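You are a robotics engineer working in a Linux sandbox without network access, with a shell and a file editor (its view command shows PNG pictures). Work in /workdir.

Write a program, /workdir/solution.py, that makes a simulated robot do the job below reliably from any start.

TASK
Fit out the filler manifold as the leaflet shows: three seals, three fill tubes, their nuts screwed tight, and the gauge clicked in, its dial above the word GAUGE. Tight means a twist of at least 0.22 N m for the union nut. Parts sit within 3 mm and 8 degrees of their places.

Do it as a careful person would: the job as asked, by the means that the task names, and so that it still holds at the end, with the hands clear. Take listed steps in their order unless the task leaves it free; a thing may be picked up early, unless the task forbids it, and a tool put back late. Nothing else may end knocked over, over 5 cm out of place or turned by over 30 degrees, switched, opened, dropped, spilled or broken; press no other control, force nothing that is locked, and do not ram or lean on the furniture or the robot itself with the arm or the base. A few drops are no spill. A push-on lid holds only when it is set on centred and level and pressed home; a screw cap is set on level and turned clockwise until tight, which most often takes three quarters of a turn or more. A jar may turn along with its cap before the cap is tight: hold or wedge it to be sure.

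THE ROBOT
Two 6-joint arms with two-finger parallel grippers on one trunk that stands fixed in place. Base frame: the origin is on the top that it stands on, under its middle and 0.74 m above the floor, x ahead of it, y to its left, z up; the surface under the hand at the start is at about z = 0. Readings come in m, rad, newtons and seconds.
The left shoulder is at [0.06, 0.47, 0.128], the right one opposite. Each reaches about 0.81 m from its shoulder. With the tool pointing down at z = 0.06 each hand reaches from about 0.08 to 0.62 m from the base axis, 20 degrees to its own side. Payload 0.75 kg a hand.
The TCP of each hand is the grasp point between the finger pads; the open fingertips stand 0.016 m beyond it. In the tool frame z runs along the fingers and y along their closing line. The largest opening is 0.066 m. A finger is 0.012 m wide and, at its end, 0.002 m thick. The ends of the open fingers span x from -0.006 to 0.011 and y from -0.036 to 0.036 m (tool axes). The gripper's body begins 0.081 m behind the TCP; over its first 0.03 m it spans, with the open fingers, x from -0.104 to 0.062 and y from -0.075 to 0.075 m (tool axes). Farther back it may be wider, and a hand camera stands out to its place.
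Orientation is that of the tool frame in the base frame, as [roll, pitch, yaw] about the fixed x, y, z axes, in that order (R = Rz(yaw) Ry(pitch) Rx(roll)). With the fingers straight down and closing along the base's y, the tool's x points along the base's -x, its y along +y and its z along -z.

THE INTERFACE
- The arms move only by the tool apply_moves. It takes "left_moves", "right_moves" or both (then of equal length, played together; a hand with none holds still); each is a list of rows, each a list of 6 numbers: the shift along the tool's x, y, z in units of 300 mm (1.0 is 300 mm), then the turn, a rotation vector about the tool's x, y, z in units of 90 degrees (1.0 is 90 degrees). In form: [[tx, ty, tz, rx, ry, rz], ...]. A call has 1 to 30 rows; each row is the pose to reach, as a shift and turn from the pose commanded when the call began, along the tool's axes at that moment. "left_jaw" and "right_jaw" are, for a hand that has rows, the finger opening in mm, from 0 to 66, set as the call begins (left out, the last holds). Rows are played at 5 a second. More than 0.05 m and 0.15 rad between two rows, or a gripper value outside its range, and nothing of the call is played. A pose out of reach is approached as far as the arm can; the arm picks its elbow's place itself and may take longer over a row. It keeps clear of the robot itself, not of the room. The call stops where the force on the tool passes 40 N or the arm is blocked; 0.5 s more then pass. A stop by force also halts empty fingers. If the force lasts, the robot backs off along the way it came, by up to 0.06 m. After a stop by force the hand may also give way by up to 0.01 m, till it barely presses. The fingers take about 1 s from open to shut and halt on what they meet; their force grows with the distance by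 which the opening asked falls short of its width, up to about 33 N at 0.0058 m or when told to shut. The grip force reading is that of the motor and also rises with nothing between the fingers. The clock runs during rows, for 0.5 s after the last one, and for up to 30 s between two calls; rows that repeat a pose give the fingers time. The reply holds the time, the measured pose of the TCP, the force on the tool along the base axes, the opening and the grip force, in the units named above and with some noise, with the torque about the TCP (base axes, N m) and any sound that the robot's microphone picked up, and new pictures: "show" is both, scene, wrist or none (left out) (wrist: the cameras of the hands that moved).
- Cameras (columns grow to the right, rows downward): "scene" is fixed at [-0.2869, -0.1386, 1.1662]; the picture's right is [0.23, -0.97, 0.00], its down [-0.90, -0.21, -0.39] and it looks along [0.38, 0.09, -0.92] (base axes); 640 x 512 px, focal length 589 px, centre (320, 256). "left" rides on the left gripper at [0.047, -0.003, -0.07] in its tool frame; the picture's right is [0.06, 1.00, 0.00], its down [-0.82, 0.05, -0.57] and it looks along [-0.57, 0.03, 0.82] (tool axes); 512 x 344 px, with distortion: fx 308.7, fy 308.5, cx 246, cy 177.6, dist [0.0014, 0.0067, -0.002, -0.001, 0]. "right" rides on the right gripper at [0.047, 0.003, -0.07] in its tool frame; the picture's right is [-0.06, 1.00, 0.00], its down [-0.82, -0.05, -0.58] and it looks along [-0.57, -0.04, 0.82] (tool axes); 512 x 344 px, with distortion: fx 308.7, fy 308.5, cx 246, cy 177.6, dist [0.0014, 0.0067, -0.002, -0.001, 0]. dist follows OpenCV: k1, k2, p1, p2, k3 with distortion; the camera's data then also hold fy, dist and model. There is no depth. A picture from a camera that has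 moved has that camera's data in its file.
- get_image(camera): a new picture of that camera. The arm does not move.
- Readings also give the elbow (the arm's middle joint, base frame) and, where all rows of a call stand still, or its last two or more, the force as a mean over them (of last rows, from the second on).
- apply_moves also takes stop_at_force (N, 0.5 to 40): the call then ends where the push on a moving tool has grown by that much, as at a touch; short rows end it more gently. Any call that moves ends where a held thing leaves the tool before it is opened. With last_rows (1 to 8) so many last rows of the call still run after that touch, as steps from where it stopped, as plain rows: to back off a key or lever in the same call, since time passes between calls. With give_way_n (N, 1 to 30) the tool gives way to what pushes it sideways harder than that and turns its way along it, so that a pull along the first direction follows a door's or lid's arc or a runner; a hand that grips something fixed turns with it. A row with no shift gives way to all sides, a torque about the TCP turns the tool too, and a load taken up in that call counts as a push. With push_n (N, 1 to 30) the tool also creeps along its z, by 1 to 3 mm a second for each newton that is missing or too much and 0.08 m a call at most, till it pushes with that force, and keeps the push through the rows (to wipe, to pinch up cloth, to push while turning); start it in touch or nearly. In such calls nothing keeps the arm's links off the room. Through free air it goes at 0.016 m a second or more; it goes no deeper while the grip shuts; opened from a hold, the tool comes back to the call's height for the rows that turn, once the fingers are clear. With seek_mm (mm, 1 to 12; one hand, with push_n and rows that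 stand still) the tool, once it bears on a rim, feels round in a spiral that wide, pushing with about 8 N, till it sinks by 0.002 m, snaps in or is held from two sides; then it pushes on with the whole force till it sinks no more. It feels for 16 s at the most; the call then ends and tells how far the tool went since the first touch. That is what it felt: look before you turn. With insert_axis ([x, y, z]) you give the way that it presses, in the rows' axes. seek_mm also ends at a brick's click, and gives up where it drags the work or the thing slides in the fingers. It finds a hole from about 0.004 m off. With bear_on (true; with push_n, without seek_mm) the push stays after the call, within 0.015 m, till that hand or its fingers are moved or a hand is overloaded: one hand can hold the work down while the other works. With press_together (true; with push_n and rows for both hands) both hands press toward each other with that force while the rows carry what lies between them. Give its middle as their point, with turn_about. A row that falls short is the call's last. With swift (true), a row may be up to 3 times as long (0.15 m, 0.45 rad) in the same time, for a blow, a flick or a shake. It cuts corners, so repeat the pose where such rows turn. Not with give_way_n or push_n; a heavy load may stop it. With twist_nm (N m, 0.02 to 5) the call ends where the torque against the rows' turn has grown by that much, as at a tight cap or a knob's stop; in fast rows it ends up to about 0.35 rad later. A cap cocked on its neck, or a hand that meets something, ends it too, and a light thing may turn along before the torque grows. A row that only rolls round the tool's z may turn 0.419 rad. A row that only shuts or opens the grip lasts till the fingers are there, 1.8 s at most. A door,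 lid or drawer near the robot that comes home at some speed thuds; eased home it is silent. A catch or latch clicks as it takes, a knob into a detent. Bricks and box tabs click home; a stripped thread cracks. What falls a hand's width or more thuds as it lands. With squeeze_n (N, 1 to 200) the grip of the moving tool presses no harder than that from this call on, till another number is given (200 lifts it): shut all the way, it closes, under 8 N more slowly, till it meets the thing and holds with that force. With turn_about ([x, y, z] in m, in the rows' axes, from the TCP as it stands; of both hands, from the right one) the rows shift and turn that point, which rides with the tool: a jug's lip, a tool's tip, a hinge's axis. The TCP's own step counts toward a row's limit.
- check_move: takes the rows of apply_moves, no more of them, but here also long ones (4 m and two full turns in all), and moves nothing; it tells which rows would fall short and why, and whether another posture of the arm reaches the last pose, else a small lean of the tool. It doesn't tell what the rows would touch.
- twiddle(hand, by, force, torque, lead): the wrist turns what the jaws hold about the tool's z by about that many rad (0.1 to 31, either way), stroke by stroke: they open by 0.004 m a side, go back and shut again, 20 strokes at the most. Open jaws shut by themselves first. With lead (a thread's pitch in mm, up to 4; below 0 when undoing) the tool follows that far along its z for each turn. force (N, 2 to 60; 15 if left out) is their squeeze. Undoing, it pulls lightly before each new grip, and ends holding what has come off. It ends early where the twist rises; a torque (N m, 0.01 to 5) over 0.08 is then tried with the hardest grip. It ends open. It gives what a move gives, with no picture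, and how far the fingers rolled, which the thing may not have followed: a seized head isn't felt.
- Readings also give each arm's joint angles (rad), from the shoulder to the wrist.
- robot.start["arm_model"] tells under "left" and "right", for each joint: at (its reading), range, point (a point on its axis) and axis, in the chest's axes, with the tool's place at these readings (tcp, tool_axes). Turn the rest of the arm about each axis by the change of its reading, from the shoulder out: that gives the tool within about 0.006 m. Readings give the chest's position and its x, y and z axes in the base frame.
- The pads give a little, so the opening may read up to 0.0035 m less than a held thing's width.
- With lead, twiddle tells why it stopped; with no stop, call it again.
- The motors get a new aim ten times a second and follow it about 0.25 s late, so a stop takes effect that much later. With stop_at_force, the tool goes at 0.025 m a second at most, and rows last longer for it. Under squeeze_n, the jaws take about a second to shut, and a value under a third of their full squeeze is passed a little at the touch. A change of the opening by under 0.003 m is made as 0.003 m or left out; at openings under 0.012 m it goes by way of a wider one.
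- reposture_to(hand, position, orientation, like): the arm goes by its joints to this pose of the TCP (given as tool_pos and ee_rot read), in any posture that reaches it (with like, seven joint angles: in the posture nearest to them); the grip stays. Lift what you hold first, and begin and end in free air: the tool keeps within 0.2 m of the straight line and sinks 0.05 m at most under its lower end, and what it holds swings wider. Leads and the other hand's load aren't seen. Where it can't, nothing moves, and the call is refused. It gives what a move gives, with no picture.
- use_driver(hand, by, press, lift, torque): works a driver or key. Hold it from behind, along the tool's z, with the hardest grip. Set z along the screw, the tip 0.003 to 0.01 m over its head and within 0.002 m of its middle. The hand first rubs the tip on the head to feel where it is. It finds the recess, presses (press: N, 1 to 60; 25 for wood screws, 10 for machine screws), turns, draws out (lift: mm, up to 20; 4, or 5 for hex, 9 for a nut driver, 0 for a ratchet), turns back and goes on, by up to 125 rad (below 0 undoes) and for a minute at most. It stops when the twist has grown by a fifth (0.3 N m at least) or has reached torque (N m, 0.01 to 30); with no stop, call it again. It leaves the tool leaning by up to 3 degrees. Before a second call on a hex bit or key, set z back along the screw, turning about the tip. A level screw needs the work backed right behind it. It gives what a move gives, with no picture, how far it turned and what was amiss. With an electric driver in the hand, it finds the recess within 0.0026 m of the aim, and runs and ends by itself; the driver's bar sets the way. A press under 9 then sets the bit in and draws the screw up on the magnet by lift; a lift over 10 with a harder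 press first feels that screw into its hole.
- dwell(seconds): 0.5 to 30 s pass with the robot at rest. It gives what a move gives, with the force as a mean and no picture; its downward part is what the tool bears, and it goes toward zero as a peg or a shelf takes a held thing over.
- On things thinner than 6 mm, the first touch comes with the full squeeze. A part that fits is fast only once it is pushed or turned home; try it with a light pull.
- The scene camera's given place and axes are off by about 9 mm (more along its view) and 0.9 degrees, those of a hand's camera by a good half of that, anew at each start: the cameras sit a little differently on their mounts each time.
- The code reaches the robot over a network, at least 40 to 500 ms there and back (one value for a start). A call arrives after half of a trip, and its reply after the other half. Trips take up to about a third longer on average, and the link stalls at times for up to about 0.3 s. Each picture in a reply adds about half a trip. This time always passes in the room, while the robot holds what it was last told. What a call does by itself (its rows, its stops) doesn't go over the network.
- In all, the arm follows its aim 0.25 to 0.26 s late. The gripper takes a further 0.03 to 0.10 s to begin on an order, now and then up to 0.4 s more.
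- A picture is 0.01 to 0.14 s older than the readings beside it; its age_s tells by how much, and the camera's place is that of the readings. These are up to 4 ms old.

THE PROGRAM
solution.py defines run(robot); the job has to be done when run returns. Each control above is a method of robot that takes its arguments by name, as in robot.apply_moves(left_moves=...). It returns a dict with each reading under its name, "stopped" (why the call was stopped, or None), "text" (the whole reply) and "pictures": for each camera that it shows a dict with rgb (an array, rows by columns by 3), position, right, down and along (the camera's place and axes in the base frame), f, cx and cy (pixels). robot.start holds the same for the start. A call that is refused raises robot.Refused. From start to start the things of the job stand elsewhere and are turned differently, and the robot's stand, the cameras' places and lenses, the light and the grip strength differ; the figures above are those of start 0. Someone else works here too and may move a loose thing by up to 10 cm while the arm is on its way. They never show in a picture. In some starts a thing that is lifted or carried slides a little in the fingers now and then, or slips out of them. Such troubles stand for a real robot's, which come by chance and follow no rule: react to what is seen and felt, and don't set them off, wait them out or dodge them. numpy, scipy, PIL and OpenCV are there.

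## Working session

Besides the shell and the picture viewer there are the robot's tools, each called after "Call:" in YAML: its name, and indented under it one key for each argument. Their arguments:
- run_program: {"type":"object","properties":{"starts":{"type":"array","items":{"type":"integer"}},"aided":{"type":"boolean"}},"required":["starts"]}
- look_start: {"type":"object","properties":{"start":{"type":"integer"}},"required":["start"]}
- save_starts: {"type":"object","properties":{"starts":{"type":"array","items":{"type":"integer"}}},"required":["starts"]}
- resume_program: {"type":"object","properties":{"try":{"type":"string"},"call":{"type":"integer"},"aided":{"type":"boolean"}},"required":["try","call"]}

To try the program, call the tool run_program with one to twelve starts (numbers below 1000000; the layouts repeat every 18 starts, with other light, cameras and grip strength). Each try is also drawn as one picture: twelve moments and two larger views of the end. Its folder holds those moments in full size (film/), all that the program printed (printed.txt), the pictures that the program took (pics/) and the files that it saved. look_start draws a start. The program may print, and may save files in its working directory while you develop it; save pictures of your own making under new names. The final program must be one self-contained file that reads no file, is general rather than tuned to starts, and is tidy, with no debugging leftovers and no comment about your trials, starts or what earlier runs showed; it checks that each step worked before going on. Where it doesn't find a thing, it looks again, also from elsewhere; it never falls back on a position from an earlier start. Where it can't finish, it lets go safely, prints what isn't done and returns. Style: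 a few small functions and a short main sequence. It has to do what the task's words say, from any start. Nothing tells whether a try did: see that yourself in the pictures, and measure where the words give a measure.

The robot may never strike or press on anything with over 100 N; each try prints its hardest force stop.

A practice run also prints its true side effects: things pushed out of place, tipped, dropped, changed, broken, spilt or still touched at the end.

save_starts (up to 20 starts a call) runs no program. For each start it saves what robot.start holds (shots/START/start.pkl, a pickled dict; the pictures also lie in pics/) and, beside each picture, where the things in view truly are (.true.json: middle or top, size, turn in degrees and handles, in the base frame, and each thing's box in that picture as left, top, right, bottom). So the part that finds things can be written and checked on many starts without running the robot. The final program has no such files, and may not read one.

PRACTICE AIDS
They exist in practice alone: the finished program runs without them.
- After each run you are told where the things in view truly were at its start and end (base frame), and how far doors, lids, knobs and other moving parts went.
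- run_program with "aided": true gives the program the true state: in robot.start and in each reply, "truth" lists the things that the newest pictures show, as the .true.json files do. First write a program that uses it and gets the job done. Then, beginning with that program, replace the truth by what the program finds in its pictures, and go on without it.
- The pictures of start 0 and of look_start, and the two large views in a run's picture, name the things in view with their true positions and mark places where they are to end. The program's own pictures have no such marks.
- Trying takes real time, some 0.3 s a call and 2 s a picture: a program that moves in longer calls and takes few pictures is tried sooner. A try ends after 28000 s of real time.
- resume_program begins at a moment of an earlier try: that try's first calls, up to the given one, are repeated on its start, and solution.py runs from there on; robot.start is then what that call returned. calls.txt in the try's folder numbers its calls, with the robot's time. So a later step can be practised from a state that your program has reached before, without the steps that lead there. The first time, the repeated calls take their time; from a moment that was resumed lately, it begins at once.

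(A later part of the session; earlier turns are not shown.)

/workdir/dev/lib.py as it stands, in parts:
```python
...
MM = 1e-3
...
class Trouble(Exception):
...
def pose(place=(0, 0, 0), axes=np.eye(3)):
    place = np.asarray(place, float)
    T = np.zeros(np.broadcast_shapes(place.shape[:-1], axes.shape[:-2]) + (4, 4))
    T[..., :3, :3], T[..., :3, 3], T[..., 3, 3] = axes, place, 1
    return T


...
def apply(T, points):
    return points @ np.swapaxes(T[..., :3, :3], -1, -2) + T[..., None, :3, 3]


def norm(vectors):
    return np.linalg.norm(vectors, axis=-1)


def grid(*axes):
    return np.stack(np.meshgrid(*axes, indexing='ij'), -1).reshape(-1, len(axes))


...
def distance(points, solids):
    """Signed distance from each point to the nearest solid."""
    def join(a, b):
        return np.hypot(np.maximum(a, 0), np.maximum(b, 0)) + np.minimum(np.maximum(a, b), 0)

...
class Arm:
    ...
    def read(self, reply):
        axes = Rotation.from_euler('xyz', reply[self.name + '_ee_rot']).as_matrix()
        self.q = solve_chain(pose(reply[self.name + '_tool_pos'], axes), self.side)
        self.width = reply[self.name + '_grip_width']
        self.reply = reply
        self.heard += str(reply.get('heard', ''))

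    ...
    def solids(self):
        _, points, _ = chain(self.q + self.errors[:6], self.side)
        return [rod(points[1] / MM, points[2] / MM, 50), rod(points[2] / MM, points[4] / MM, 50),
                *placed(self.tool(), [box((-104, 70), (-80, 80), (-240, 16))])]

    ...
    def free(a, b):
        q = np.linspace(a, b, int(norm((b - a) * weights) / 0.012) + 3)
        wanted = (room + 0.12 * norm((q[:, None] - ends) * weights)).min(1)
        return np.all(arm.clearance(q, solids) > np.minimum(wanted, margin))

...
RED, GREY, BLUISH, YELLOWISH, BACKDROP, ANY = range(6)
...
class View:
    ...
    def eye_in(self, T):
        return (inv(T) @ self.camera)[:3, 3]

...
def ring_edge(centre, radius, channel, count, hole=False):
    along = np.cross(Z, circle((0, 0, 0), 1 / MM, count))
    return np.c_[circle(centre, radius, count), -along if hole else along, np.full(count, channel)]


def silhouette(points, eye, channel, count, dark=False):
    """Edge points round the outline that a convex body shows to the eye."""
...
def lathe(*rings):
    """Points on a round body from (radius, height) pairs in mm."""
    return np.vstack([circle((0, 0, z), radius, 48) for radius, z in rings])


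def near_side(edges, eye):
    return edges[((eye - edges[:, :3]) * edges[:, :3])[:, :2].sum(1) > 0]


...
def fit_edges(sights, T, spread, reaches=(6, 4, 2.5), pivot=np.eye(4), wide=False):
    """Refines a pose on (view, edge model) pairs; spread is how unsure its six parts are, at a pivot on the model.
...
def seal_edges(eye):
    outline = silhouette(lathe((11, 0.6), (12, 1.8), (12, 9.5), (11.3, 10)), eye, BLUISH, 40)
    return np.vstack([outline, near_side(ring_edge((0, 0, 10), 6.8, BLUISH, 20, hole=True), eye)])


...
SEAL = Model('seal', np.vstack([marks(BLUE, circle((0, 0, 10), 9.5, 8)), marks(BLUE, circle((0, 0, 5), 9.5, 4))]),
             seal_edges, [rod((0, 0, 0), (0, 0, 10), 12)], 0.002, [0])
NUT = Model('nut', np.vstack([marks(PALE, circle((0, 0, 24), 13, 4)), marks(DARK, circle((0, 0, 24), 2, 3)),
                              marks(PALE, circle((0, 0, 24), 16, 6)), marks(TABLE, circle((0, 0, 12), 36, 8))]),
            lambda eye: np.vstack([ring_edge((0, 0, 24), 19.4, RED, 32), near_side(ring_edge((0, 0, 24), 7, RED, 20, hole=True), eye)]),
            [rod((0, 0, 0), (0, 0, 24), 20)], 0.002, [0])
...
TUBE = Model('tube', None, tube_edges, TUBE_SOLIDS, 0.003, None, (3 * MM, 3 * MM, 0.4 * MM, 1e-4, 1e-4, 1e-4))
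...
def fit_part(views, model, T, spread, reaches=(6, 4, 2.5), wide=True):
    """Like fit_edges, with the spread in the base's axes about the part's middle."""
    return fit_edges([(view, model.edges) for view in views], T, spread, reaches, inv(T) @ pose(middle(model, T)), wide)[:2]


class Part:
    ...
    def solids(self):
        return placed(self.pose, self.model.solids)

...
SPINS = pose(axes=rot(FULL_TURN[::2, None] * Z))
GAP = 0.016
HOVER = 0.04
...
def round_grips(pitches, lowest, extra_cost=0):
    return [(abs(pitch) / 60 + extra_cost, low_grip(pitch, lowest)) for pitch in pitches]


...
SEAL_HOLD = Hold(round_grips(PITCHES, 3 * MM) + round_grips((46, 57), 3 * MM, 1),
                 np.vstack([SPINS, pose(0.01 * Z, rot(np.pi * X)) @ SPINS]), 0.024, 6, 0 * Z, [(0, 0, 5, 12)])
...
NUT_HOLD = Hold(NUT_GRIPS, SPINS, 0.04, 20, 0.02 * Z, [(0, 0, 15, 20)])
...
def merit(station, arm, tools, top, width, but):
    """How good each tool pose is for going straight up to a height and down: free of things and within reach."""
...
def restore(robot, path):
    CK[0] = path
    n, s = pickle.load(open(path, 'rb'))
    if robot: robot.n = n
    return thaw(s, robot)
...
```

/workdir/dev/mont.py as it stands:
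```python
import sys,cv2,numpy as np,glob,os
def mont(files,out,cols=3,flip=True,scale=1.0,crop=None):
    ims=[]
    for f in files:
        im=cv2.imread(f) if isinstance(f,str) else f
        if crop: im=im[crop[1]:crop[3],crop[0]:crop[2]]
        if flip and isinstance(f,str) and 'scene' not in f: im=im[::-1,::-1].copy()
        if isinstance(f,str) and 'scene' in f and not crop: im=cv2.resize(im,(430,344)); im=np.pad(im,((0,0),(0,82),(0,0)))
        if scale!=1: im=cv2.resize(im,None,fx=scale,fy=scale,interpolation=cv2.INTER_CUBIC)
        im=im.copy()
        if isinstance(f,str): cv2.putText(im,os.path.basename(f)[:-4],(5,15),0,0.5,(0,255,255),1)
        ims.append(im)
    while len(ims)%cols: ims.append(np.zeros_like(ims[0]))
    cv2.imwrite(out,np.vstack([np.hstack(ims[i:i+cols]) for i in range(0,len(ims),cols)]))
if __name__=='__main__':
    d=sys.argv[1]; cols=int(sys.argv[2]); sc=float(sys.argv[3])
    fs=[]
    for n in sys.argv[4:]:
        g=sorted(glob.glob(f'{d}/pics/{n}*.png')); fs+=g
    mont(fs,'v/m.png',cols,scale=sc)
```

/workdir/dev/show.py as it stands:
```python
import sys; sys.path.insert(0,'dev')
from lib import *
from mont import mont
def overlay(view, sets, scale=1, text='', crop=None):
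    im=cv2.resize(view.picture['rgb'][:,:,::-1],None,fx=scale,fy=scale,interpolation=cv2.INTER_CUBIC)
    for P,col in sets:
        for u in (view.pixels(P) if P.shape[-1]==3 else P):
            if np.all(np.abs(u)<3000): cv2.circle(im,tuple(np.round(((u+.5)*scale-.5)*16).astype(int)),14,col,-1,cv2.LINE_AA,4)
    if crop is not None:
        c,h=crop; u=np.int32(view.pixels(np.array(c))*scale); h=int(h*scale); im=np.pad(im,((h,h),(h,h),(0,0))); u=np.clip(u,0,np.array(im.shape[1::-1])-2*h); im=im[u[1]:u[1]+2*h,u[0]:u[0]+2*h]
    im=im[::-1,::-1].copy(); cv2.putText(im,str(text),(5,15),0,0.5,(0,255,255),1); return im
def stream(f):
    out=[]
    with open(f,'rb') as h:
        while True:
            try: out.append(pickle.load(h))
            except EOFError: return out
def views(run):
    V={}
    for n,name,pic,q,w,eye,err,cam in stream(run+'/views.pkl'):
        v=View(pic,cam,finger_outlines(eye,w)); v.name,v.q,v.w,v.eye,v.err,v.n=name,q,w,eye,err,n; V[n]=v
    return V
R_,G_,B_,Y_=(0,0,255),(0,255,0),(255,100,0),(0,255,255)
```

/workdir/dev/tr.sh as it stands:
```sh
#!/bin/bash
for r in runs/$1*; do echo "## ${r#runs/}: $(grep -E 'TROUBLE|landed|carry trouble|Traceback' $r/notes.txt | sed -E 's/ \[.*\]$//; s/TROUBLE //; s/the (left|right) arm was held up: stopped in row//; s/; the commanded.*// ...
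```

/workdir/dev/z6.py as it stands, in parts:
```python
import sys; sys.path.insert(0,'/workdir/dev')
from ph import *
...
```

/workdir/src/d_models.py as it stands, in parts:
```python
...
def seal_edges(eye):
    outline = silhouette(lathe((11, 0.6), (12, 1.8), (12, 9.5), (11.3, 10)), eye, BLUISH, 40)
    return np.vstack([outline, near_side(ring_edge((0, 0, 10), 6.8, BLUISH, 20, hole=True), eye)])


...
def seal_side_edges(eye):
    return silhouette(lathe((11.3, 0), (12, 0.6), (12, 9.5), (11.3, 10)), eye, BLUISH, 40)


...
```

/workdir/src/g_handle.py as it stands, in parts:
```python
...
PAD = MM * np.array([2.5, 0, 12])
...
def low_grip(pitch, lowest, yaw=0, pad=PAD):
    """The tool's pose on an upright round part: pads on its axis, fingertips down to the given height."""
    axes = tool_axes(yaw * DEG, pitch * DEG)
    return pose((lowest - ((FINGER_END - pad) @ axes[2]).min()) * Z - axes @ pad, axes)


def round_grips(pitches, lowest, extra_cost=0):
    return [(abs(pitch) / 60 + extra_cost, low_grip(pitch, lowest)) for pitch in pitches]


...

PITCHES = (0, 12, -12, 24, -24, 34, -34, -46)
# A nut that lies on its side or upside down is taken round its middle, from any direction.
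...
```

```bash
cd /workdir; dev/tr.sh 040; grep -n '=====' runs/040_start114/notes.txt | tail -1; awk '/seal of head 2/{f=1} f' runs/040_start114/notes.txt | cut -c1-170 | head -50
```

```text
## 040_start108: 
## 040_start109: [139] RIM;[149] RIM;[164] RIM;[174] RIM;[185] RIM;[199] RIM;[211] RIM;[225] RIM;[251] fit_tube the tube did not go in;
## 040_start110: 
## 040_start111: [566] fit_gauge something is in the way of the gauge;
## 040_start112: [93] fit_seal the seal is not where it was;[563] fit_gauge  6 (right hand): the held thing left the tool;
## 040_start113: [99] fit_seal something is in the way of the seal;
## 040_start114: [101] fit_seal the fingers missed the seal;[105] fit_seal something is in the way of the seal;[107] fit_seal no arm can carry the seal;[114] fit_seal no arm can carry the seal;[122] fit_seal no arm can carry the seal;[131] fit_seal no arm can carry the seal;[139] fit_seal no arm can carry the seal;[147] fit_seal no arm can carry the seal;
## 040_start115: 
## 040_start116: [134] fit_seal the seal did not sit in its recess;[160] fit_seal the left arm cannot reach there;
## 040_start117: [594] RIM;[602] RIM;
## 040_start118: [217] fit_nut the nut is not where it was;
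## 040_start119: 
101:[92] ===== the seal of head 2
[92] ===== the seal of head 2
[92] plan seal -1.8082 left pitch -46.0 [ 0.801  0.561  1.707  0.353  1.573 -2.807] [ 0.991  0.519  1.233  0.735  1.492 -1.868]
[92] plan seal -1.8082 left pitch -46.0 [ 0.801  0.561  1.707  0.353  1.573 -2.807] [ 0.991  0.519  1.233  0.735  1.492 -1.868]
[96] again seal 1.0 0.65 [-0.679  0.     0.421  0.     0.    -0.   ]
[97] again seal 0.6327 0.7864 [ 3.438  0.214  1.499 -0.001  0.004 -0.   ]
[99] settle 1 [ 0.412 -0.642  0.728]
[100] shut 0.0104 [ 0.306 -0.546  0.647]
[101] TROUBLE fit_seal the fingers missed the seal
[103] plan seal -2.196 left pitch -46.0003 [ 0.797  0.563  1.696  0.35   1.583 -2.806] [ 0.991  0.519  1.233  0.735  1.492 -1.868]
[103] plan seal -2.196 left pitch -46.0003 [ 0.797  0.563  1.696  0.35   1.583 -2.806] [ 0.991  0.519  1.233  0.735  1.492 -1.868]
[104] again seal 0.8125 0.9 [-11.832  -0.436   0.466  -0.      0.003   0.   ]
[105] again seal 1.0 0.7 [-1.987 -0.332 -1.543 -0.     0.    -0.   ]
[105] TROUBLE fit_seal something is in the way of the seal
[107] TROUBLE fit_seal no arm can carry the seal
[114]   lie [0. 0. 1.] 0.01 [0.98 0.9  0.86] 1.0 [215.032 190.36    4.992] [-0.001  0.004  1.   ]
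[114]   lie [0. 0. 1.] 0.2 [0.98 0.88 0.86] 1.0 [215.027 190.288   4.963] [-0.002  0.033  0.999]
[114]   lie [0. 0. 1.] 0.01 [0.98 0.9  0.86] 1.0 [215.027 190.356   4.977] [-0.     0.004  1.   ]
[114]   lie [0. 0. 1.] 0.2 [0.98 0.88 0.94] 1.0 [215.029 190.282   4.96 ] [-0.004  0.035  0.999]
[114]   lie [-1.  0.  0.] 0.01 [0.7  0.88 0.35] 0.9822 [214.729 190.34    8.544] [ 0.997  0.082 -0.007]
[114]   lie [-1.  0.  0.] 0.2 [0.72 0.65 0.32] 0.9194 [213.819 190.129   7.227] [ 0.979  0.118 -0.165]
[114]   lie [-1.  0.  0.] 0.01 [0.57 0.82 0.28] 0.9594 [214.568 190.366   8.305] [ 0.935  0.355 -0.004]
[114]   lie [-1.  0.  0.] 0.2 [0.55 0.78 0.28] 0.9713 [213.854 190.01    7.207] [ 0.942  0.317 -0.107]
[114]   lie [-1.  0.  0.] 0.01 [0.65 0.92 0.35] 0.9808 [214.774 190.369   8.572] [-0.991 -0.133  0.007]
[114]   lie [-1.  0.  0.] 0.2 [0.72 0.65 0.32] 0.9242 [213.818 190.118   7.386] [-0.972 -0.157  0.175]
[114] examined seal 0.9327 (array([215.032, 190.36 ,   4.992]), array([-0.001,  0.004,  1.   ])) ([0.214, 0.192, 0.005], 0, 32.0)
[114] TROUBLE fit_seal no arm can carry the seal
[122]   lie [0. 0. 1.] 0.01 [1.   0.94 0.  ] 0.6667 [214.867 190.231   4.9  ] [-0.002  0.001  1.   ]
[122]   lie [0. 0. 1.] 0.2 [1.   0.92 0.  ] 0.6667 [214.908 190.23    4.919] [-0.015  0.022  1.   ]
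[122]   lie [0. 0. 1.] 0.01 [1.   0.94 0.  ] 0.6667 [214.867 190.231   4.9  ] [-0.002  0.001  1.   ]
[122]   lie [0. 0. 1.] 0.2 [1.   0.92 0.  ] 0.6667 [214.908 190.23    4.919] [-0.015  0.022  1.   ]
[122]   lie [-1.  0.  0.] 0.01 [0.5  0.78 0.  ] 0.6667 [214.696 190.426   8.577] [ 0.915  0.404 -0.001]
[122]   lie [-1.  0.  0.] 0.2 [0.55 0.55 0.  ] 0.6667 [214.074 190.052   7.057] [ 0.886  0.45  -0.11 ]
[122]   lie [-1.  0.  0.] 0.01 [0.42 0.5  0.  ] 0.6667 [214.372 190.517   8.545] [ 0.856  0.517 -0.001]
[122]   lie [-1.  0.  0.] 0.2 [0.7  0.22 0.  ] 0.619 [212.303 189.266   9.109] [ 0.634  0.704 -0.32 ]
[122]   lie [-1.  0.  0.] 0.01 [0.52 0.72 0.  ] 0.6667 [214.763 190.444   8.562] [-0.912 -0.411  0.001]
[122]   lie [-1.  0.  0.] 0.2 [0.57 0.57 0.  ] 0.6667 [214.178 190.099   7.287] [-0.893 -0.437  0.105]
[122] examined seal 0.6504 (array([214.867, 190.231,   4.9  ]), array([-0.002,  0.001,  1.   ])) ([0.214, 0.192, 0.005], 0, 32.0)
[122] TROUBLE fit_seal no arm can carry the seal
[131]   lie [0. 0. 1.] 0.01 [1.   0.92 0.  ] 0.6667 [214.846 190.166   4.801] [-0.002  0.001  1.   ]
[131]   lie [0. 0. 1.] 0.2 [1.   0.92 0.  ] 0.6667 [214.873 190.171   4.824] [-0.012  0.008  1.   ]
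[131]   lie [0. 0. 1.] 0.01 [1.   0.92 0.  ] 0.6667 [214.847 190.162   4.828] [-0.002  0.001  1.   ]
[131]   lie [0. 0. 1.] 0.2 [1.   0.92 0.  ] 0.6667 [214.864 190.176   4.816] [-0.011  0.009  1.   ]
[131]   lie [-1.  0.  0.] 0.01 [0.5  0.72 0.  ] 0.6667 [214.648 190.281   8.234] [ 0.894  0.447 -0.002]
[131]   lie [-1.  0.  0.] 0.2 [0.65 0.32 0.  ] 0.6667 [213.721 189.728   6.877] [ 0.774  0.584 -0.245]
[131]   lie [-1.  0.  0.] 0.01 [0.42 0.48 0.  ] 0.6574 [213.773 190.311   8.26 ] [ 0.801  0.599 -0.002]
[131]   lie [-1.  0.  0.] 0.2 [0.57 0.32 0.  ] 0.6667 [213.768 189.661   6.808] [ 0.78   0.602 -0.171]
[131]   lie [-1.  0.  0.] 0.01 [0.5  0.78 0.  ] 0.6667 [214.624 190.362   8.401] [-0.895 -0.446  0.001]
[131]   lie [-1.  0.  0.] 0.2 [0.5 0.4 0. ] 0.6667 [213.92  189.834   6.796] [-0.836 -0.524  0.16 ]
[131] examined seal 0.6453 (array([214.846, 190.166,   4.801]), array([-0.002,  0.001,  1.   ])) ([0.214, 0.192, 0.005], 0, 32.0)
[131] TROUBLE fit_seal no arm can carry the seal
```

```bash
cd /workdir; cat > dev/b7.py <<'E'
import sys; sys.path.insert(0,'dev')
from show import *
V=views('runs/040_start114'); ims=[]
for k,c in ((96,(.2255,.1885)),(97,(.2255,.1885)),(104,(.215,.19)),(105,(.215,.19))):
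    v=V[k]; T=pose((*c,0)); e=seal_edges(v.eye_in(T))
    ims.append(overlay(v,[(apply(T,e[:,:3]),Y_)],1.4,k))
mont(ims,'v/m.png',2)
E
python3 dev/b7.py; for s in 006_start6 $(ls runs | grep -E '_start(6|24|60|78|96)$'); do grep -h -A8 'plan seal.*pitch -46' runs/$s/notes.txt 2>/dev/null | grep -E 'again|shut' | head -3 | cut -c1-100 | tr '\n' ' '; echo $s; done
```

```text
006_start6
004_start6
026_start6
[93] again seal 0.7857 0.8 [-0.579  0.13   0.521 -0.     0.     0.   ] [94] again seal 0.56 0.6669 [3.095 0.249 1.591 0.    0.003 0.   ] [97] shut 0.0236 [-0.78   0.109 -2.256] 028_start24
[85] again seal 0.0 0.1333 [ 0.  0.  0. -0.  0. -0.] [91] again seal 0.9592 1.0 [ 0.402  0.437  1.434 -0.     0.001  0.   ] [92] again seal 0.9796 1.0 [ 0.329 -0.2    0.567  0.     0.001 -0.   ] 032_start60
[85] again seal 0.0 0.1 [-0.  0.  0.  0.  0. -0.] 036_start78
038_start96
```

View /workdir/v/m.png

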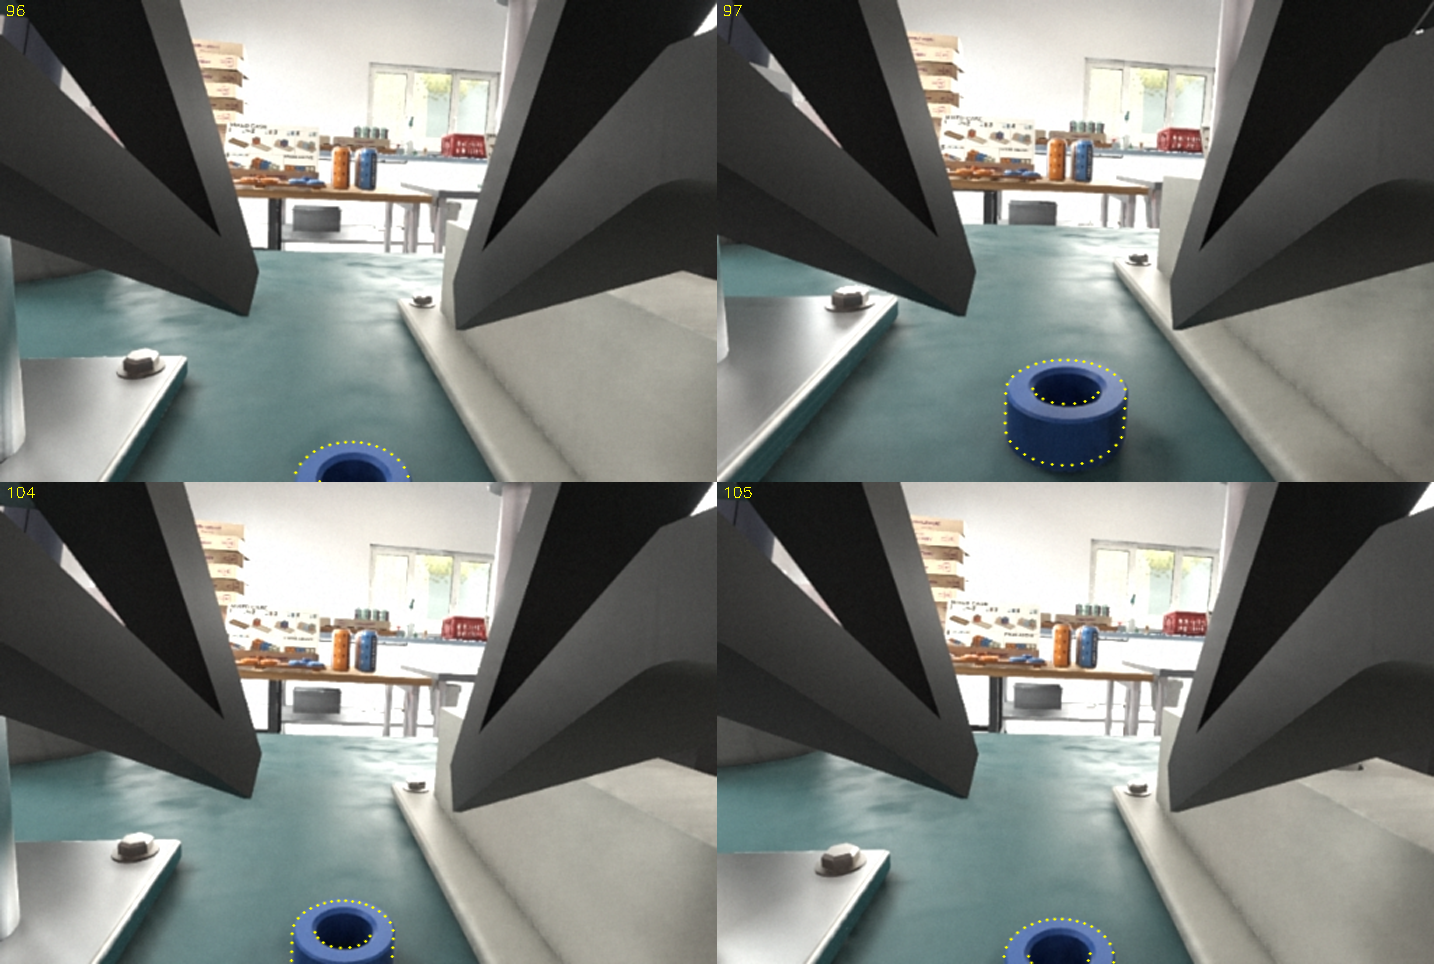

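```bash
cd /workdir; cat > dev/b8.py <<'E'
import sys,glob,re; sys.path.insert(0,'dev')
from show import *
import lib; lib.note=lambda *a:None
np.set_printoptions(precision=2,suppress=True)
C=[]
for run in sorted(glob.glob('runs/040_*')):
    L=open(run+'/notes.txt').read().split('\n'); V=views(run); st=restore(None,run+'/s1.ck')
    for l in L:
        m=re.match(r'\[(\d+)\] again seal (\S+) (\S+)',l)
        if m and m.group(3)!='1' and float(m.group(2))>0.5:
            v=V[int(m.group(1))]; ps=[p for p in st.parts if p.model is SEAL]
            p=min(ps,key=lambda p:norm(p.pose[:3,3]-v.camera[:3,3]))
            T,s=fit_part([v],SEAL,pose(p.pose[:3,3]*[1,1,0]),[4*MM,4*MM,MM,1e-4,1e-4,1e-4])
            if s>0.5: C.append((v,T,run[-3:]))
print(len(C))
def model(r,rt,rh,h=10,r0=11):
    def edges(eye):
        o=silhouette(lathe((r0,0.6),(r,1.8),(r,h-.5),(rt,h)),eye,BLUISH,40)
        return np.vstack([o,near_side(ring_edge((0,0,h),rh,BLUISH,20,hole=True),eye)])
    return edges
for a in ((12,11.3,6.8),(12.2,11.3,6.8),(12.2,11.6,6.8),(12.2,11.6,6.6),(12,11.6,6.6),(12.2,11.6,6.6,10,11.6),(12.2,11.6,6.6,10.3,11.6),(12.1,11.5,6.7,10.2,11.8),(12.4,11.8,6.6,10,11.6)):
    R=[]
    for v,T,_ in C:
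        T2,s,_=fit_edges([(v,model(*a))],pose(T[:3,3]*[1,1,0]),[4*MM,4*MM,3*MM,1e-4,1e-4,1e-4],(6,4,2.5,2.5)); e=v.eye_in(T2)
        R.append((s,T2[2,3]/MM,e[2]/norm(e)))
    R=np.array(R); lo=R[:,2]<0.8
    print(a,'share',R[:,0].mean().round(3),'z',np.median(R[:,1]).round(2),R[:,1].std().round(2),'low views',lo.sum(),R[lo,0].mean().round(3),np.median(R[lo,1]).round(2))
E
python3 dev/b8.py
cat > dev/b9.py <<'E'
import sys,glob,re; sys.path.insert(0,'dev')
from show import *
import lib; lib.note=lambda *a:None
st=restore(None,'runs/040_start114/s1.ck'); st.parts=[p for p in st.parts if p.model is TUBE]
xs=np.arange(-0.02,0.42,0.015); ys=np.arange(0.42,-0.32,-0.015)
model,hold={'seal':(SEAL,SEAL_HOLD),'nut':(NUT,NUT_HOLD)}[sys.argv[1]]
P=pose(grid(xs,ys,[0])); ok=np.zeros(len(P),bool); free=distance(P[:,:3,3]+0.005*Z,st.solids(st.left,None,False)[1:])>hold.width/2
for arm in st.arms:
    for cost,grip in hold.grips:
        if grip[2,2]>-0.15: continue
        idx=np.where(~ok&free)[0]; tools=(P[idx,None]@SPINS@grip).reshape(-1,4,4)
        ok[idx]=np.isfinite(merit(st,arm,tools,HOVER,hold.width+GAP,None)).reshape(len(idx),-1).any(1)
for x,row,f in zip(xs[::-1],ok.reshape(len(xs),-1)[::-1],free.reshape(len(xs),-1)[::-1]): print('%.3f'%x,''.join('.' if a else 'X' if b else '#' for a,b in zip(row,f)))
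E
time python3 dev/b9.py seal
```

```text
72
(12, 11.3, 6.8) share 0.945 z 1.43 0.76 low views 4 0.848 1.02
(12.2, 11.3, 6.8) share 0.941 z 0.24 0.81 low views 4 0.815 -0.06
(12.2, 11.6, 6.8) share 0.942 z 0.24 0.81 low views 4 0.846 0.07
(12.2, 11.6, 6.6) share 0.942 z 1.1 0.88 low views 4 0.817 -0.12
(12, 11.6, 6.6) share 0.945 z 2.25 0.82 low views 4 0.831 1.35
(12.2, 11.6, 6.6, 10, 11.6) share 0.943 z 1.1 0.88 low views 4 0.838 -0.12
(12.2, 11.6, 6.6, 10.3, 11.6) share 0.945 z 0.73 0.8 low views 4 0.848 -0.38
(12.1, 11.5, 6.7, 10.2, 11.8) share 0.952 z 0.99 0.76 low views 4 0.897 0.33
(12.4, 11.8, 6.6, 10, 11.6) share 0.937 z -0.04 0.98 low views 4 0.807 -0.1
0.415 ........................................##########
0.400 ........................................#########.
0.385 ..................................................
0.370 ..................................................
0.355 ..................................................
0.340 ..................................................
0.325 ..................................................
0.310 ........######....................................
0.295 ........######....................................
0.280 ........######....................................
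0.265 ........######.....########################.......
0.250 ........######....X########################.......
0.235 ........######....X########################.......
0.220 ........######X...X########################.......
0.205 ........######XX..X########################.......
0.190 #.......######....X########################.......
0.175 ##......######....X########################.......
0.160 ####....######.....########################.......
0.145 #####X..######..............X.....................
0.130 #####XXX######....................................
0.115 ######XX######....................................
0.100 ######XX######....................................
0.085 ######X.######....................................
0.070 ######............................................
0.055 ######....................#####...................
0.040 ######...................#######..................
0.025 ######..................#########.................
0.010 ######..................#########.................
-0.005 #####...................#########.................
-0.020 #####...................#########.................
real	0m4.866s
user	0m7.774s
sys	0m0.110s
```

```bash
cd /workdir; cat > dev/c1.py <<'E'
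import sys,glob,re; sys.path.insert(0,'dev')
from show import *
import lib; lib.note=lambda *a:None
st=restore(None,'runs/040_start114/s1.ck'); st.parts=[p for p in st.parts if p.model is TUBE]
xs=np.arange(0.07,0.3,0.01); ys=np.arange(0.33,0.14,-0.01)
for model,hold,low in ((SEAL,SEAL_HOLD,3),(NUT,NUT_HOLD,4)):
  P=pose(grid(xs,ys,[0])); free=distance(P[:,:3,3]+0.005*Z,st.solids(st.left,None,False)[1:])>hold.width/2; maps=[]
  for hover,extra,gap in ((HOVER,[],GAP),(0.025,[],GAP),(HOVER,round_grips((-40,-51,-55,40),low*MM),GAP),(0.02,round_grips((-40,-51,-55,40),low*MM),0.012)):
    ok=np.zeros(len(P),bool)
    for arm in st.arms:
        for cost,grip in hold.grips+extra:
            if grip[2,2]>-0.15: continue
            idx=np.where(~ok&free)[0]; tools=(P[idx,None]@SPINS@grip).reshape(-1,4,4)
            ok[idx]=np.isfinite(merit(st,arm,tools,hover,hold.width+gap,None)).reshape(len(idx),-1).any(1)
    maps.append([''.join('.' if a else 'X' if b else '#' for a,b in zip(row,f)) for row,f in zip(ok.reshape(len(xs),-1)[::-1],free.reshape(len(xs),-1)[::-1])])
  for x,*r in zip(xs[::-1],*maps): print('%.2f'%x,'  '.join(r))
E
python3 dev/c1.py
```

```text
0.29 ...#########.......  ...#########.......  ...#########.......  ...#########.......
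0.28 ...#########.......  ...#########.......  ...#########.......  ...#########.......
0.27 ...#########.......  ...#########.......  ...#########.......  ...#########.......
0.26 ...#########.......  ...#########.......  ...#########.......  ...#########.......
0.25 ...#########......X  ...#########......X  ...#########......X  ...#########......X
0.24 ...#########.....XX  ...#########.....XX  ...#########.....XX  ...#########.....XX
0.23 ...#########.....XX  ...#########......X  ...#########.....XX  ...#########......X
0.22 ...#########X....XX  ...#########X....XX  ...#########X....XX  ...#########X....XX
0.21 ...#########XXXXXXX  ...#########X....XX  ...#########XX...XX  ...#########X....XX
0.20 ...#########X....XX  ...#########X....XX  ...#########X....XX  ...#########X.....X
0.19 ...#########.....XX  ...#########.....XX  ...#########.....XX  ...#########......X
0.18 ...#########.....XX  ...#########......X  ...#########.....XX  ...#########......X
0.17 ...#########.....XX  ...#########.....XX  ...#########......X  ...#########......X
0.16 ...#########.......  ...#########.......  ...#########.......  ...#########.......
0.15 ..X#########.......  ..X#########.......  ..X#########.......  ..X#########.......
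0.14 ..X#########.......  ..X#########.......  ..X#########.......  ..X#########.......
0.13 XXX#########.......  XXX#########.......  XXX#########.......  XXX#########.......
0.12 .XX#########.......  .XX#########.......  .XX#########.......  .XX#########.......
0.11 XXX#########.......  XXX#########.......  XXX#########.......  ..X#########.......
0.10 XXX#########.......  XXX#########.......  X.X#########.......  X..#########.......
0.09 X..#########.......  X..#########.......  X..#########.......  X..#########.......
0.08 X...#######........  X...#######........  X...#######........  X...#######........
0.07 ...................  ...................  ...................  ...................
0.29 ..###########......  ..###########......  ..###########......  ..###########......
0.28 ..###########......  ..###########......  ..###########......  ..###########......
0.27 ..###########.....#  ..###########.....#  ..###########.....#  ..###########.....#
0.26 ..###########.....#  ..###########.....#  ..###########.....#  ..###########.....#
0.25 ..###########.....#  ..###########.....#  ..###########.....#  ..###########.....#
0.24 ..###########.....#  ..###########.....#  ..###########.....#  ..###########.....#
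0.23 ..###########X....#  ..###########.....#  ..###########X....#  ..###########.....#
0.22 ..###########X...X#  ..###########X....#  ..###########X...X#  ..###########X....#
0.21 ..###########XXXXX#  ..###########X..X.#  ..###########XX.XX#  ..###########X....#
0.20 ..###########X..XX#  ..###########X....#  ..###########X..XX#  ..###########.....#
0.19 ..###########.....#  ..###########.....#  ..###########.....#  ..###########.....#
0.18 ..###########.....#  ..###########.....#  ..###########.....#  ..###########.....#
0.17 ..###########.....#  ..###########.....#  ..###########.....#  ..###########.....#
0.16 ..###########.....#  ..###########.....#  ..###########.....#  ..###########.....#
0.15 ..###########.....#  ..###########.....#  ..###########.....#  ..###########.....#
0.14 XX###########......  XX###########......  XX###########......  ..###########......
0.13 XX###########......  XX###########......  XX###########......  XX###########......
0.12 .X###########......  .X###########......  .X###########......  .X###########......
0.11 XX###########......  XX###########......  XX###########......  XX###########......
0.10 #X###########......  #X###########......  #X###########......  #.###########......
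0.09 #.###########......  #.###########......  #.###########......  #.###########......
0.08 #.###########......  #.###########......  #.###########......  #.###########......
0.07 #..................  #..................  #..................  #..................
```

```bash
cd /workdir; python3 - <<'E'
import sys; sys.path.insert(0,'/workdir/dev'); from sub import *
sub('d_models.py','lathe((11, 0.6), (12, 1.8), (12, 9.5), (11.3, 10))','lathe((11.4, 0.6), (12.2, 1.8), (12.2, 9.5), (11.6, 10))')
sub('d_models.py','lathe((11.3, 0), (12, 0.6), (12, 9.5), (11.3, 10))','lathe((11.6, 0), (12.2, 0.6), (12.2, 9.5), (11.6, 10))')
sub('g_handle.py','''    return [(abs(pitch) / 60 + extra_cost, low_grip(pitch, lowest)) for pitch in pitches]
''','''    """Fingers that lean far forward touch with one corner only, so they reach a little farther."""
    return [(abs(pitch) / 60 + extra_cost, low_grip(pitch, lowest, pad=PAD + 0.13 * MM * max(-pitch - 20, 0) * X)) for pitch in pitches]
''')
sub('g_handle.py','PITCHES = (0, 12, -12, 24, -24, 34, -34, -46)','PITCHES = (0, 12, -12, 24, -24, 34, -34, -44, -51)')
E
dev/build.sh full; python3 dev/b6.py | tail -45 | awk 'NR%2==0' ; awk '/^\[1(2[0-9]|3[0-9]|4[0-9]|5[0-9])\]/' runs/040_start109/notes.txt | cut -c1-200
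```

```text
1902 solution.py
039_start91 346 0 [0.84 0.89 5.71 0.71 0.46 1.9  0.86 0.93 5.66]
039_start106 321 0 [ 0.81 -1.44  6.52  0.73 -0.26  0.79  0.78 -1.33  7.21]
038_start97 310 9 [0.91 2.32 5.06 0.81 0.34 0.37 0.93 2.2  4.36]
038_start98 530 10 [0.89 1.88 5.82 0.65 0.26 1.07 0.9  1.85 6.06]
038_start93 118 9 [1.   2.26 7.55 0.64 0.4  0.71 1.   2.22 7.49]
039_start111 183 9 [0.97 1.96 7.76 0.69 0.4  0.45 0.97 1.94 7.35]
038_start100 349 9 [0.91 1.94 8.24 0.81 0.32 1.19 0.92 1.99 8.41]
038_start100 186 9 [0.96 1.75 8.73 0.68 0.41 0.81 0.96 1.78 8.66]
039_start98 118 8 [0.97 1.14 8.95 0.67 0.27 0.64 0.97 1.17 8.57]
038_start98 496 9 [1.   1.52 9.23 0.56 0.51 1.26 1.   1.51 9.  ]
039_start95 518 9 [0.9  1.64 9.82 0.72 0.03 0.8  0.9  1.59 9.72]
039_start113 70 9 [ 0.97  2.07 10.24  0.54  0.31  0.52  0.97  2.08 10.16]
039_start113 152 12 [ 0.99  2.3  10.68  0.69  0.36  2.7   0.99  2.32 10.58]
038_start91 289 10 [ 0.94  1.84 10.92  0.66 -0.12  1.32  0.93  1.82 10.92]
038_start91 422 10 [ 0.89  1.81 12.06  0.68 -0.11  1.79  0.91  1.74 11.86]
238
 [ 0.91 -0.73  1.08  0.89 -0.16  0.26  0.91 -0.73  1.11]
 [ 1.    0.45  2.8   1.    0.25  0.8   1.    0.47  2.78]
[120] again tube 0.8889 1 [ 0.323  0.072  0.164 -0.    -0.     0.   ]
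[122] settle 1 [-0.491 -0.419 -0.351]
[123] shut 0.0115 [-0.803 -0.388 -0.952]
[124] in hand [1.0] [ 0.87   0.006 -0.32   0.392 16.978  0.792] w 0.0115 TRUE (array([-1.1, -0.3,  0.6]), 0) 
[125] in hand [0.66, 0.71, 0.73] [ -2.259   0.404   4.336 -11.425 101.028 -20.501] w 0.0115 TRUE (array([-3.1, -4. , -7.3]), 0) 
[126] in hand [0.85, 0.85, 0.85] [  0.254  -0.005  -0.916   0.557 -26.709   1.105] w 0.0115 TRUE (array([-2. , -3.7, -5.4]), 5) 
[127] in hand [0.79, 0.67, 0.69] [-0.127 -0.043  0.349  1.11   4.298  1.424] w 0.0115 TRUE (array([-2.5, -3.9, -5.6]), 4) 
[128] in hand [0.81, 0.81, 0.81] [ -0.637  -0.026  -0.791   0.771 -16.921   1.389] w 0.0115 TRUE (array([-1.9, -3. , -3.1]), 4) 
[129] in hand [0.73, 0.66, 0.64] [-0.295  0.006  0.782 -0.171 10.089 -0.112] w 0.0115 TRUE (array([-2.2, -3.7, -4.2]), 3) 
[130] in hand [0.84, 0.84, 0.84] [  0.136  -0.014  -0.546   0.618 -16.578   1.154] w 0.0115 TRUE (array([-2. , -3.3, -2.6]), 4) 
[130] drift 0.6667 [0.289 0.302 0.002] [0.357 0.337 0.15 ]
[135] settle 4 [ 0.092  0.246 -1.505]
[136]   sink [  0.143   0.999 131.303] [-0.8, -5.1, 6.1]
[137]   sink [  1.62   -0.766 131.204] [-1.1, -11.1, 10.6]
[138]   sink [  1.623  -0.705 131.485] [1.2, -14.6, 5.5]
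[139]   sink [  1.746  -0.452 131.383] [0.8, -0.5, 5.3]
[139] landed on the rim [0. 0. 0.]
[141] in hand [0.7, 0.74, 0.75] [-0.155  0.024  0.539  0.879 -6.088  1.213] w 0.0118 TRUE (array([-2.2, -4.1, -6. ]), 4) 
[142] in hand [0.88] [ 0.35  -0.021 -0.714  1.465 -3.319  2.515] w 0.0118 TRUE (array([-2.4, -3.4, -3.6]), 4) 
[142] drift 0.6429 [-0.184  0.337 -0.002] [0.35  0.246 0.15 ]
[144] settle 1 [-0.418 -0.156 -0.742]
[145]   sink [ -0.34    0.557 132.627] [-0.6, -0.8, 2.9]
[146]   sink [  1.941  -0.581 130.885] [-0.4, -4.3, 7.1]
[147]   sink [  1.646  -0.072 130.762] [0.2, -17.9, 8.1]
[148]   sink [  2.017  -0.276 130.917] [-0.7, -13.6, 10.0]
[149]   sink [  2.171  -0.417 130.947] [0.9, -0.2, 4.0]
[149] landed on the rim [0. 0. 0.]
[151] in hand [0.78, 0.74, 0.65] [  0.155  -0.009  -0.298   0.172 -25.632   0.133] w 0.0115 TRUE (array([-2.5, -4.2, -4.7]), 5) 
[152] in hand [0.76, 0.75, 0.78] [ 0.151  0.006 -0.459  0.408 -9.606  0.834] w 0.0115 TRUE (array([-2. , -3.3, -3.6]), 4) 
[152] drift 0.6667 [0.149 0.171 0.004] [0.467 0.327 0.15 ]
[159] settle 6 [0.145 0.348 0.772]
```

```bash
cd /workdir; cat dev/a3.py; python3 dev/a3.py 040_start109 124 125 126 127 141 142; grep -n 'in hand' runs/040_start109/notes.txt | sed -n '18,40p' | cut -c1-170
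```

```text
import sys; sys.path.insert(0,'dev')
from show import *
run='runs/'+sys.argv[1]; V=views(run); ims=[]
ns=list(map(int,sys.argv[2:]))
H={n:h for n,name,h in stream(run+'/held.pkl')}; N={n:name for n,name,h in stream(run+'/held.pkl')}
for n in ns:
    v=V[n]; sets=[]
    if n in H:
        T=v.camera@inv(v.eye)@H[n]; m={'gauge':GAUGE,'seal':SEAL,'nut':NUT,'tube':TUBE}[N[n]]
        sets=[(apply(T,m.edges(v.eye_in(T))[:,:3]),R_)]
    ims.append(overlay(v,sets,1,n))
mont(ims,'v/m.png',3)
for n,name,kw,r in stream(run+'/calls.pkl'):
    if min(ns)<=n<=max(ns)+8:
        s='right' if 'right_moves' in kw else 'left'
        g=[t for t in r.get('truth',[]) if t['name']=='pressure gauge']
        print(n,len(kw[s+'_moves']),np.round(r[s+'_tool_pos'],3),r[s+'_ft_force'],r[s+'_grip_width'],r[s+'_grip_force'],g and (g[0]['centre'],g[0]['tilt']))
124 15 [0.122 0.257 0.322] [-0.4, -1.2, -6.6] 0.0115 28.0 ([0.323, -0.131, 0.012], 90)
125 16 [ 0.289 -0.054  0.32 ] [-2.6, 12.8, -4.3] 0.0115 27.8 ([0.323, -0.131, 0.012], 90)
126 7 [ 0.197 -0.079  0.323] [0.4, 16.1, -7.7] 0.0115 27.3 ([0.323, -0.131, 0.012], 90)
127 7 [ 0.284 -0.053  0.323] [2.5, -19.5, 4.8] 0.0115 28.2 ([0.323, -0.131, 0.012], 90)
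128 7 [ 0.196 -0.08   0.325] [0.8, 15.7, -6.2] 0.0115 28.1 ([0.323, -0.131, 0.012], 90)
129 7 [ 0.288 -0.052  0.324] [3.2, -18.8, 4.5] 0.0115 28.0 ([0.323, -0.131, 0.012], 90)
130 7 [ 0.196 -0.08   0.323] [0.6, 16.1, -7.8] 0.0115 28.0 ([0.323, -0.131, 0.012], 90)
131 2 [ 0.199 -0.079  0.32 ] [0.0, -21.0, 4.5] 0.0115 28.0 ([0.323, -0.131, 0.012], 90)
132 2 [ 0.199 -0.08   0.315] [-1.1, 0.3, 4.1] 0.0115 28.2 ([0.323, -0.131, 0.012], 90)
133 2 [ 0.2   -0.078  0.315] [1.4, -9.0, -1.5] 0.0115 28.1 ([0.323, -0.131, 0.012], 90)
134 2 [ 0.199 -0.079  0.317] [-0.5, -14.4, 0.4] 0.0115 28.1 ([0.323, -0.131, 0.012], 90)
135 2 [ 0.199 -0.079  0.314] [-0.2, -14.4, 4.3] 0.0115 27.8 ([0.323, -0.131, 0.012], 90)
136 2 [ 0.198 -0.079  0.309] [-0.8, -5.1, 6.1] 0.0115 28.2 ([0.323, -0.131, 0.012], 90)
137 2 [ 0.198 -0.08   0.309] [-1.1, -11.1, 10.6] 0.0118 27.9 ([0.323, -0.131, 0.012], 90)
138 2 [ 0.199 -0.079  0.309] [1.2, -14.6, 5.5] 0.0118 27.7 ([0.323, -0.131, 0.012], 90)
139 2 [ 0.199 -0.078  0.309] [0.8, -0.5, 5.3] 0.0118 27.8 ([0.323, -0.131, 0.012], 90)
140 3 [ 0.198 -0.078  0.322] [1.2, 15.0, -7.5] 0.0118 27.8 ([0.323, -0.131, 0.012], 90)
141 7 [ 0.286 -0.052  0.328] [1.7, -18.8, 4.9] 0.0118 28.1 ([0.323, -0.131, 0.012], 90)
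142 7 [ 0.195 -0.081  0.326] [0.8, 15.8, -7.3] 0.0118 28.2 ([0.323, -0.131, 0.012], 90)
143 2 [ 0.197 -0.078  0.32 ] [-0.5, -21.0, 4.0] 0.0115 28.3 ([0.323, -0.131, 0.012], 90)
144 2 [ 0.198 -0.079  0.316] [0.6, -0.2, 3.9] 0.0115 27.8 ([0.323, -0.131, 0.012], 90)
145 2 [ 0.198 -0.079  0.311] [-0.6, -0.8, 2.9] 0.0115 28.3 ([0.323, -0.131, 0.012], 90)
146 2 [ 0.198 -0.08   0.309] [-0.4, -4.3, 7.1] 0.0118 27.5 ([0.323, -0.131, 0.012], 90)
147 2 [ 0.199 -0.078  0.309] [0.2, -17.9, 8.1] 0.0115 28.1 ([0.323, -0.131, 0.012], 90)
148 2 [ 0.198 -0.078  0.309] [-0.7, -13.6, 10.0] 0.0115 27.9 ([0.323, -0.131, 0.012], 90)
149 2 [ 0.198 -0.077  0.309] [0.9, -0.2, 4.0] 0.0115 28.3 ([0.323, -0.131, 0.012], 90)
150 3 [ 0.198 -0.076  0.321] [0.8, 14.3, -6.8] 0.0115 28.3 ([0.323, -0.131, 0.012], 90)
156:[166] in hand [0.69, 0.64, 0.67] [-0.046  0.009  0.258  0.183 -5.026 -0.014] w 0.0115 TRUE (array([-1.8, -4.3, -5.6]), 4) 
157:[167] in hand [0.73, 0.73, 0.73] [ 0.331 -0.027 -0.726  1.184 -5.594  2.19 ] w 0.0115 TRUE (array([-2.6, -2.9, -4.2]), 4) 
166:[176] in hand [0.72, 0.72, 0.69] [-0.151  0.022  0.625 -0.84   6.835 -1.809] w 0.0115 TRUE (array([-2.7, -3.6, -7.3]), 4) 
167:[177] in hand [0.73, 0.73, 0.73] [  0.356  -0.025  -0.852   1.192 -13.729   2.237] w 0.0115 TRUE (array([-2.3, -3.5, -5. ]), 4) 
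176:[187] in hand [0.72, 0.69, 0.76] [  0.203  -0.037  -0.493   0.938 -23.848   2.902] w 0.0115 TRUE (array([-1.7, -4.2, -5.6]), 5) 
177:[188] in hand [0.76, 0.76, 0.76] [ 0.263 -0.04  -0.602  1.604 -6.652  3.082] w 0.0115 TRUE (array([-2.1, -3.6, -4.3]), 4) 
187:[201] in hand [0.68, 0.71, 0.64] [-0.211  0.032  0.76  -1.87  -0.162 -4.054] w 0.0115 TRUE (array([-2. , -3.7, -6.9]), 5) 
188:[202] in hand [0.79, 0.79, 0.79] [  0.318  -0.034  -0.835   1.527 -15.399   3.044] w 0.0115 TRUE (array([-1.3, -3.7, -5.3]), 4) 
199:[215] in hand [0.75, 0.72, 0.79] [  0.806  -0.099  -2.373   3.763 -46.273   7.703] w 0.0115 TRUE (array([-2.4, -1. , -2.9]), 5) 
200:[216] in hand [0.94] [ 0.121 -0.006 -0.361 -0.137 -8.187 -0.266] w 0.0115 TRUE (array([-2.1, -0.4, -2. ]), 2) 
208:[227] in hand [0.93] [  0.715  -0.112  -1.959   6.104 -51.6    14.319] w 0.0118 TRUE (array([-1.8, -0.1,  2.1]), 3) 
209:[228] in hand [1.0] [-0.178  0.002  0.574  0.073  8.126  0.193] w 0.0118 TRUE (array([-1. , -0.4,  0. ]), 0) 
234:[262] in hand [1.0] [ 0.928  0.052 -0.53  -1.168 16.202 -2.367] w 0.0115 TRUE (array([-2.1, -0.1, -0.2]), 0) 
235:[263] in hand [1.0] [ 1.107  0.057 -1.472 -2.289 -2.047 -3.309] w 0.0115 TRUE (array([-1.6, -1.9,  1.1]), 0) 
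236:[264] in hand [1.0] [-0.088 -0.012  0.196  0.147  1.984  0.309] w 0.0115 TRUE (array([-1.9, -1.1,  0.1]), 0) 
265:[293] in hand [1.0] [ 0.653  0.025 -0.883  0.797 14.074  1.596] w 0.0118 TRUE (array([-1.8,  0.3, -0.1]), 0) 
266:[294] in hand [0.96] [ 0.835  0.033 -1.778 -0.664 -3.373 -0.914] w 0.0118 TRUE (array([-1.1, -0.8,  0.6]), 0) 
267:[295] in hand [1.0] [0.071 0.003 0.107 0.147 8.779 0.293] w 0.0118 TRUE (array([-2.3, -0.5, -0.1]), 1) 
292:[324] in hand [1.0] [ 0.894  0.089 -0.03   1.868 15.368  3.668] w 0.0118 TRUE (array([-1.4,  0.6, -0.4]), 0) 
293:[325] in hand [0.85, 0.9, 0.74] [ 0.829  0.055 -0.524  3.164 -4.421  5.317] w 0.0118 TRUE (array([-1. ,  0.2,  0.5]), 0) 
294:[326] in hand [0.97] [-0.052  0.029  0.594 -0.988 17.461 -1.996] w 0.0118 TRUE (array([-1.6, -0. , -1.5]), 0) 
295:[327] in hand [0.89] [  0.128  -0.038  -0.706   1.332 -16.389   2.025] w 0.0118 TRUE (array([-1.2,  0.5,  0.7]), 1) 
296:[328] in hand [0.97] [-0.092  0.023  0.529 -0.985 11.678 -1.998] w 0.0118 TRUE (array([-1.6,  0.1, -0.9]), 0) 
```

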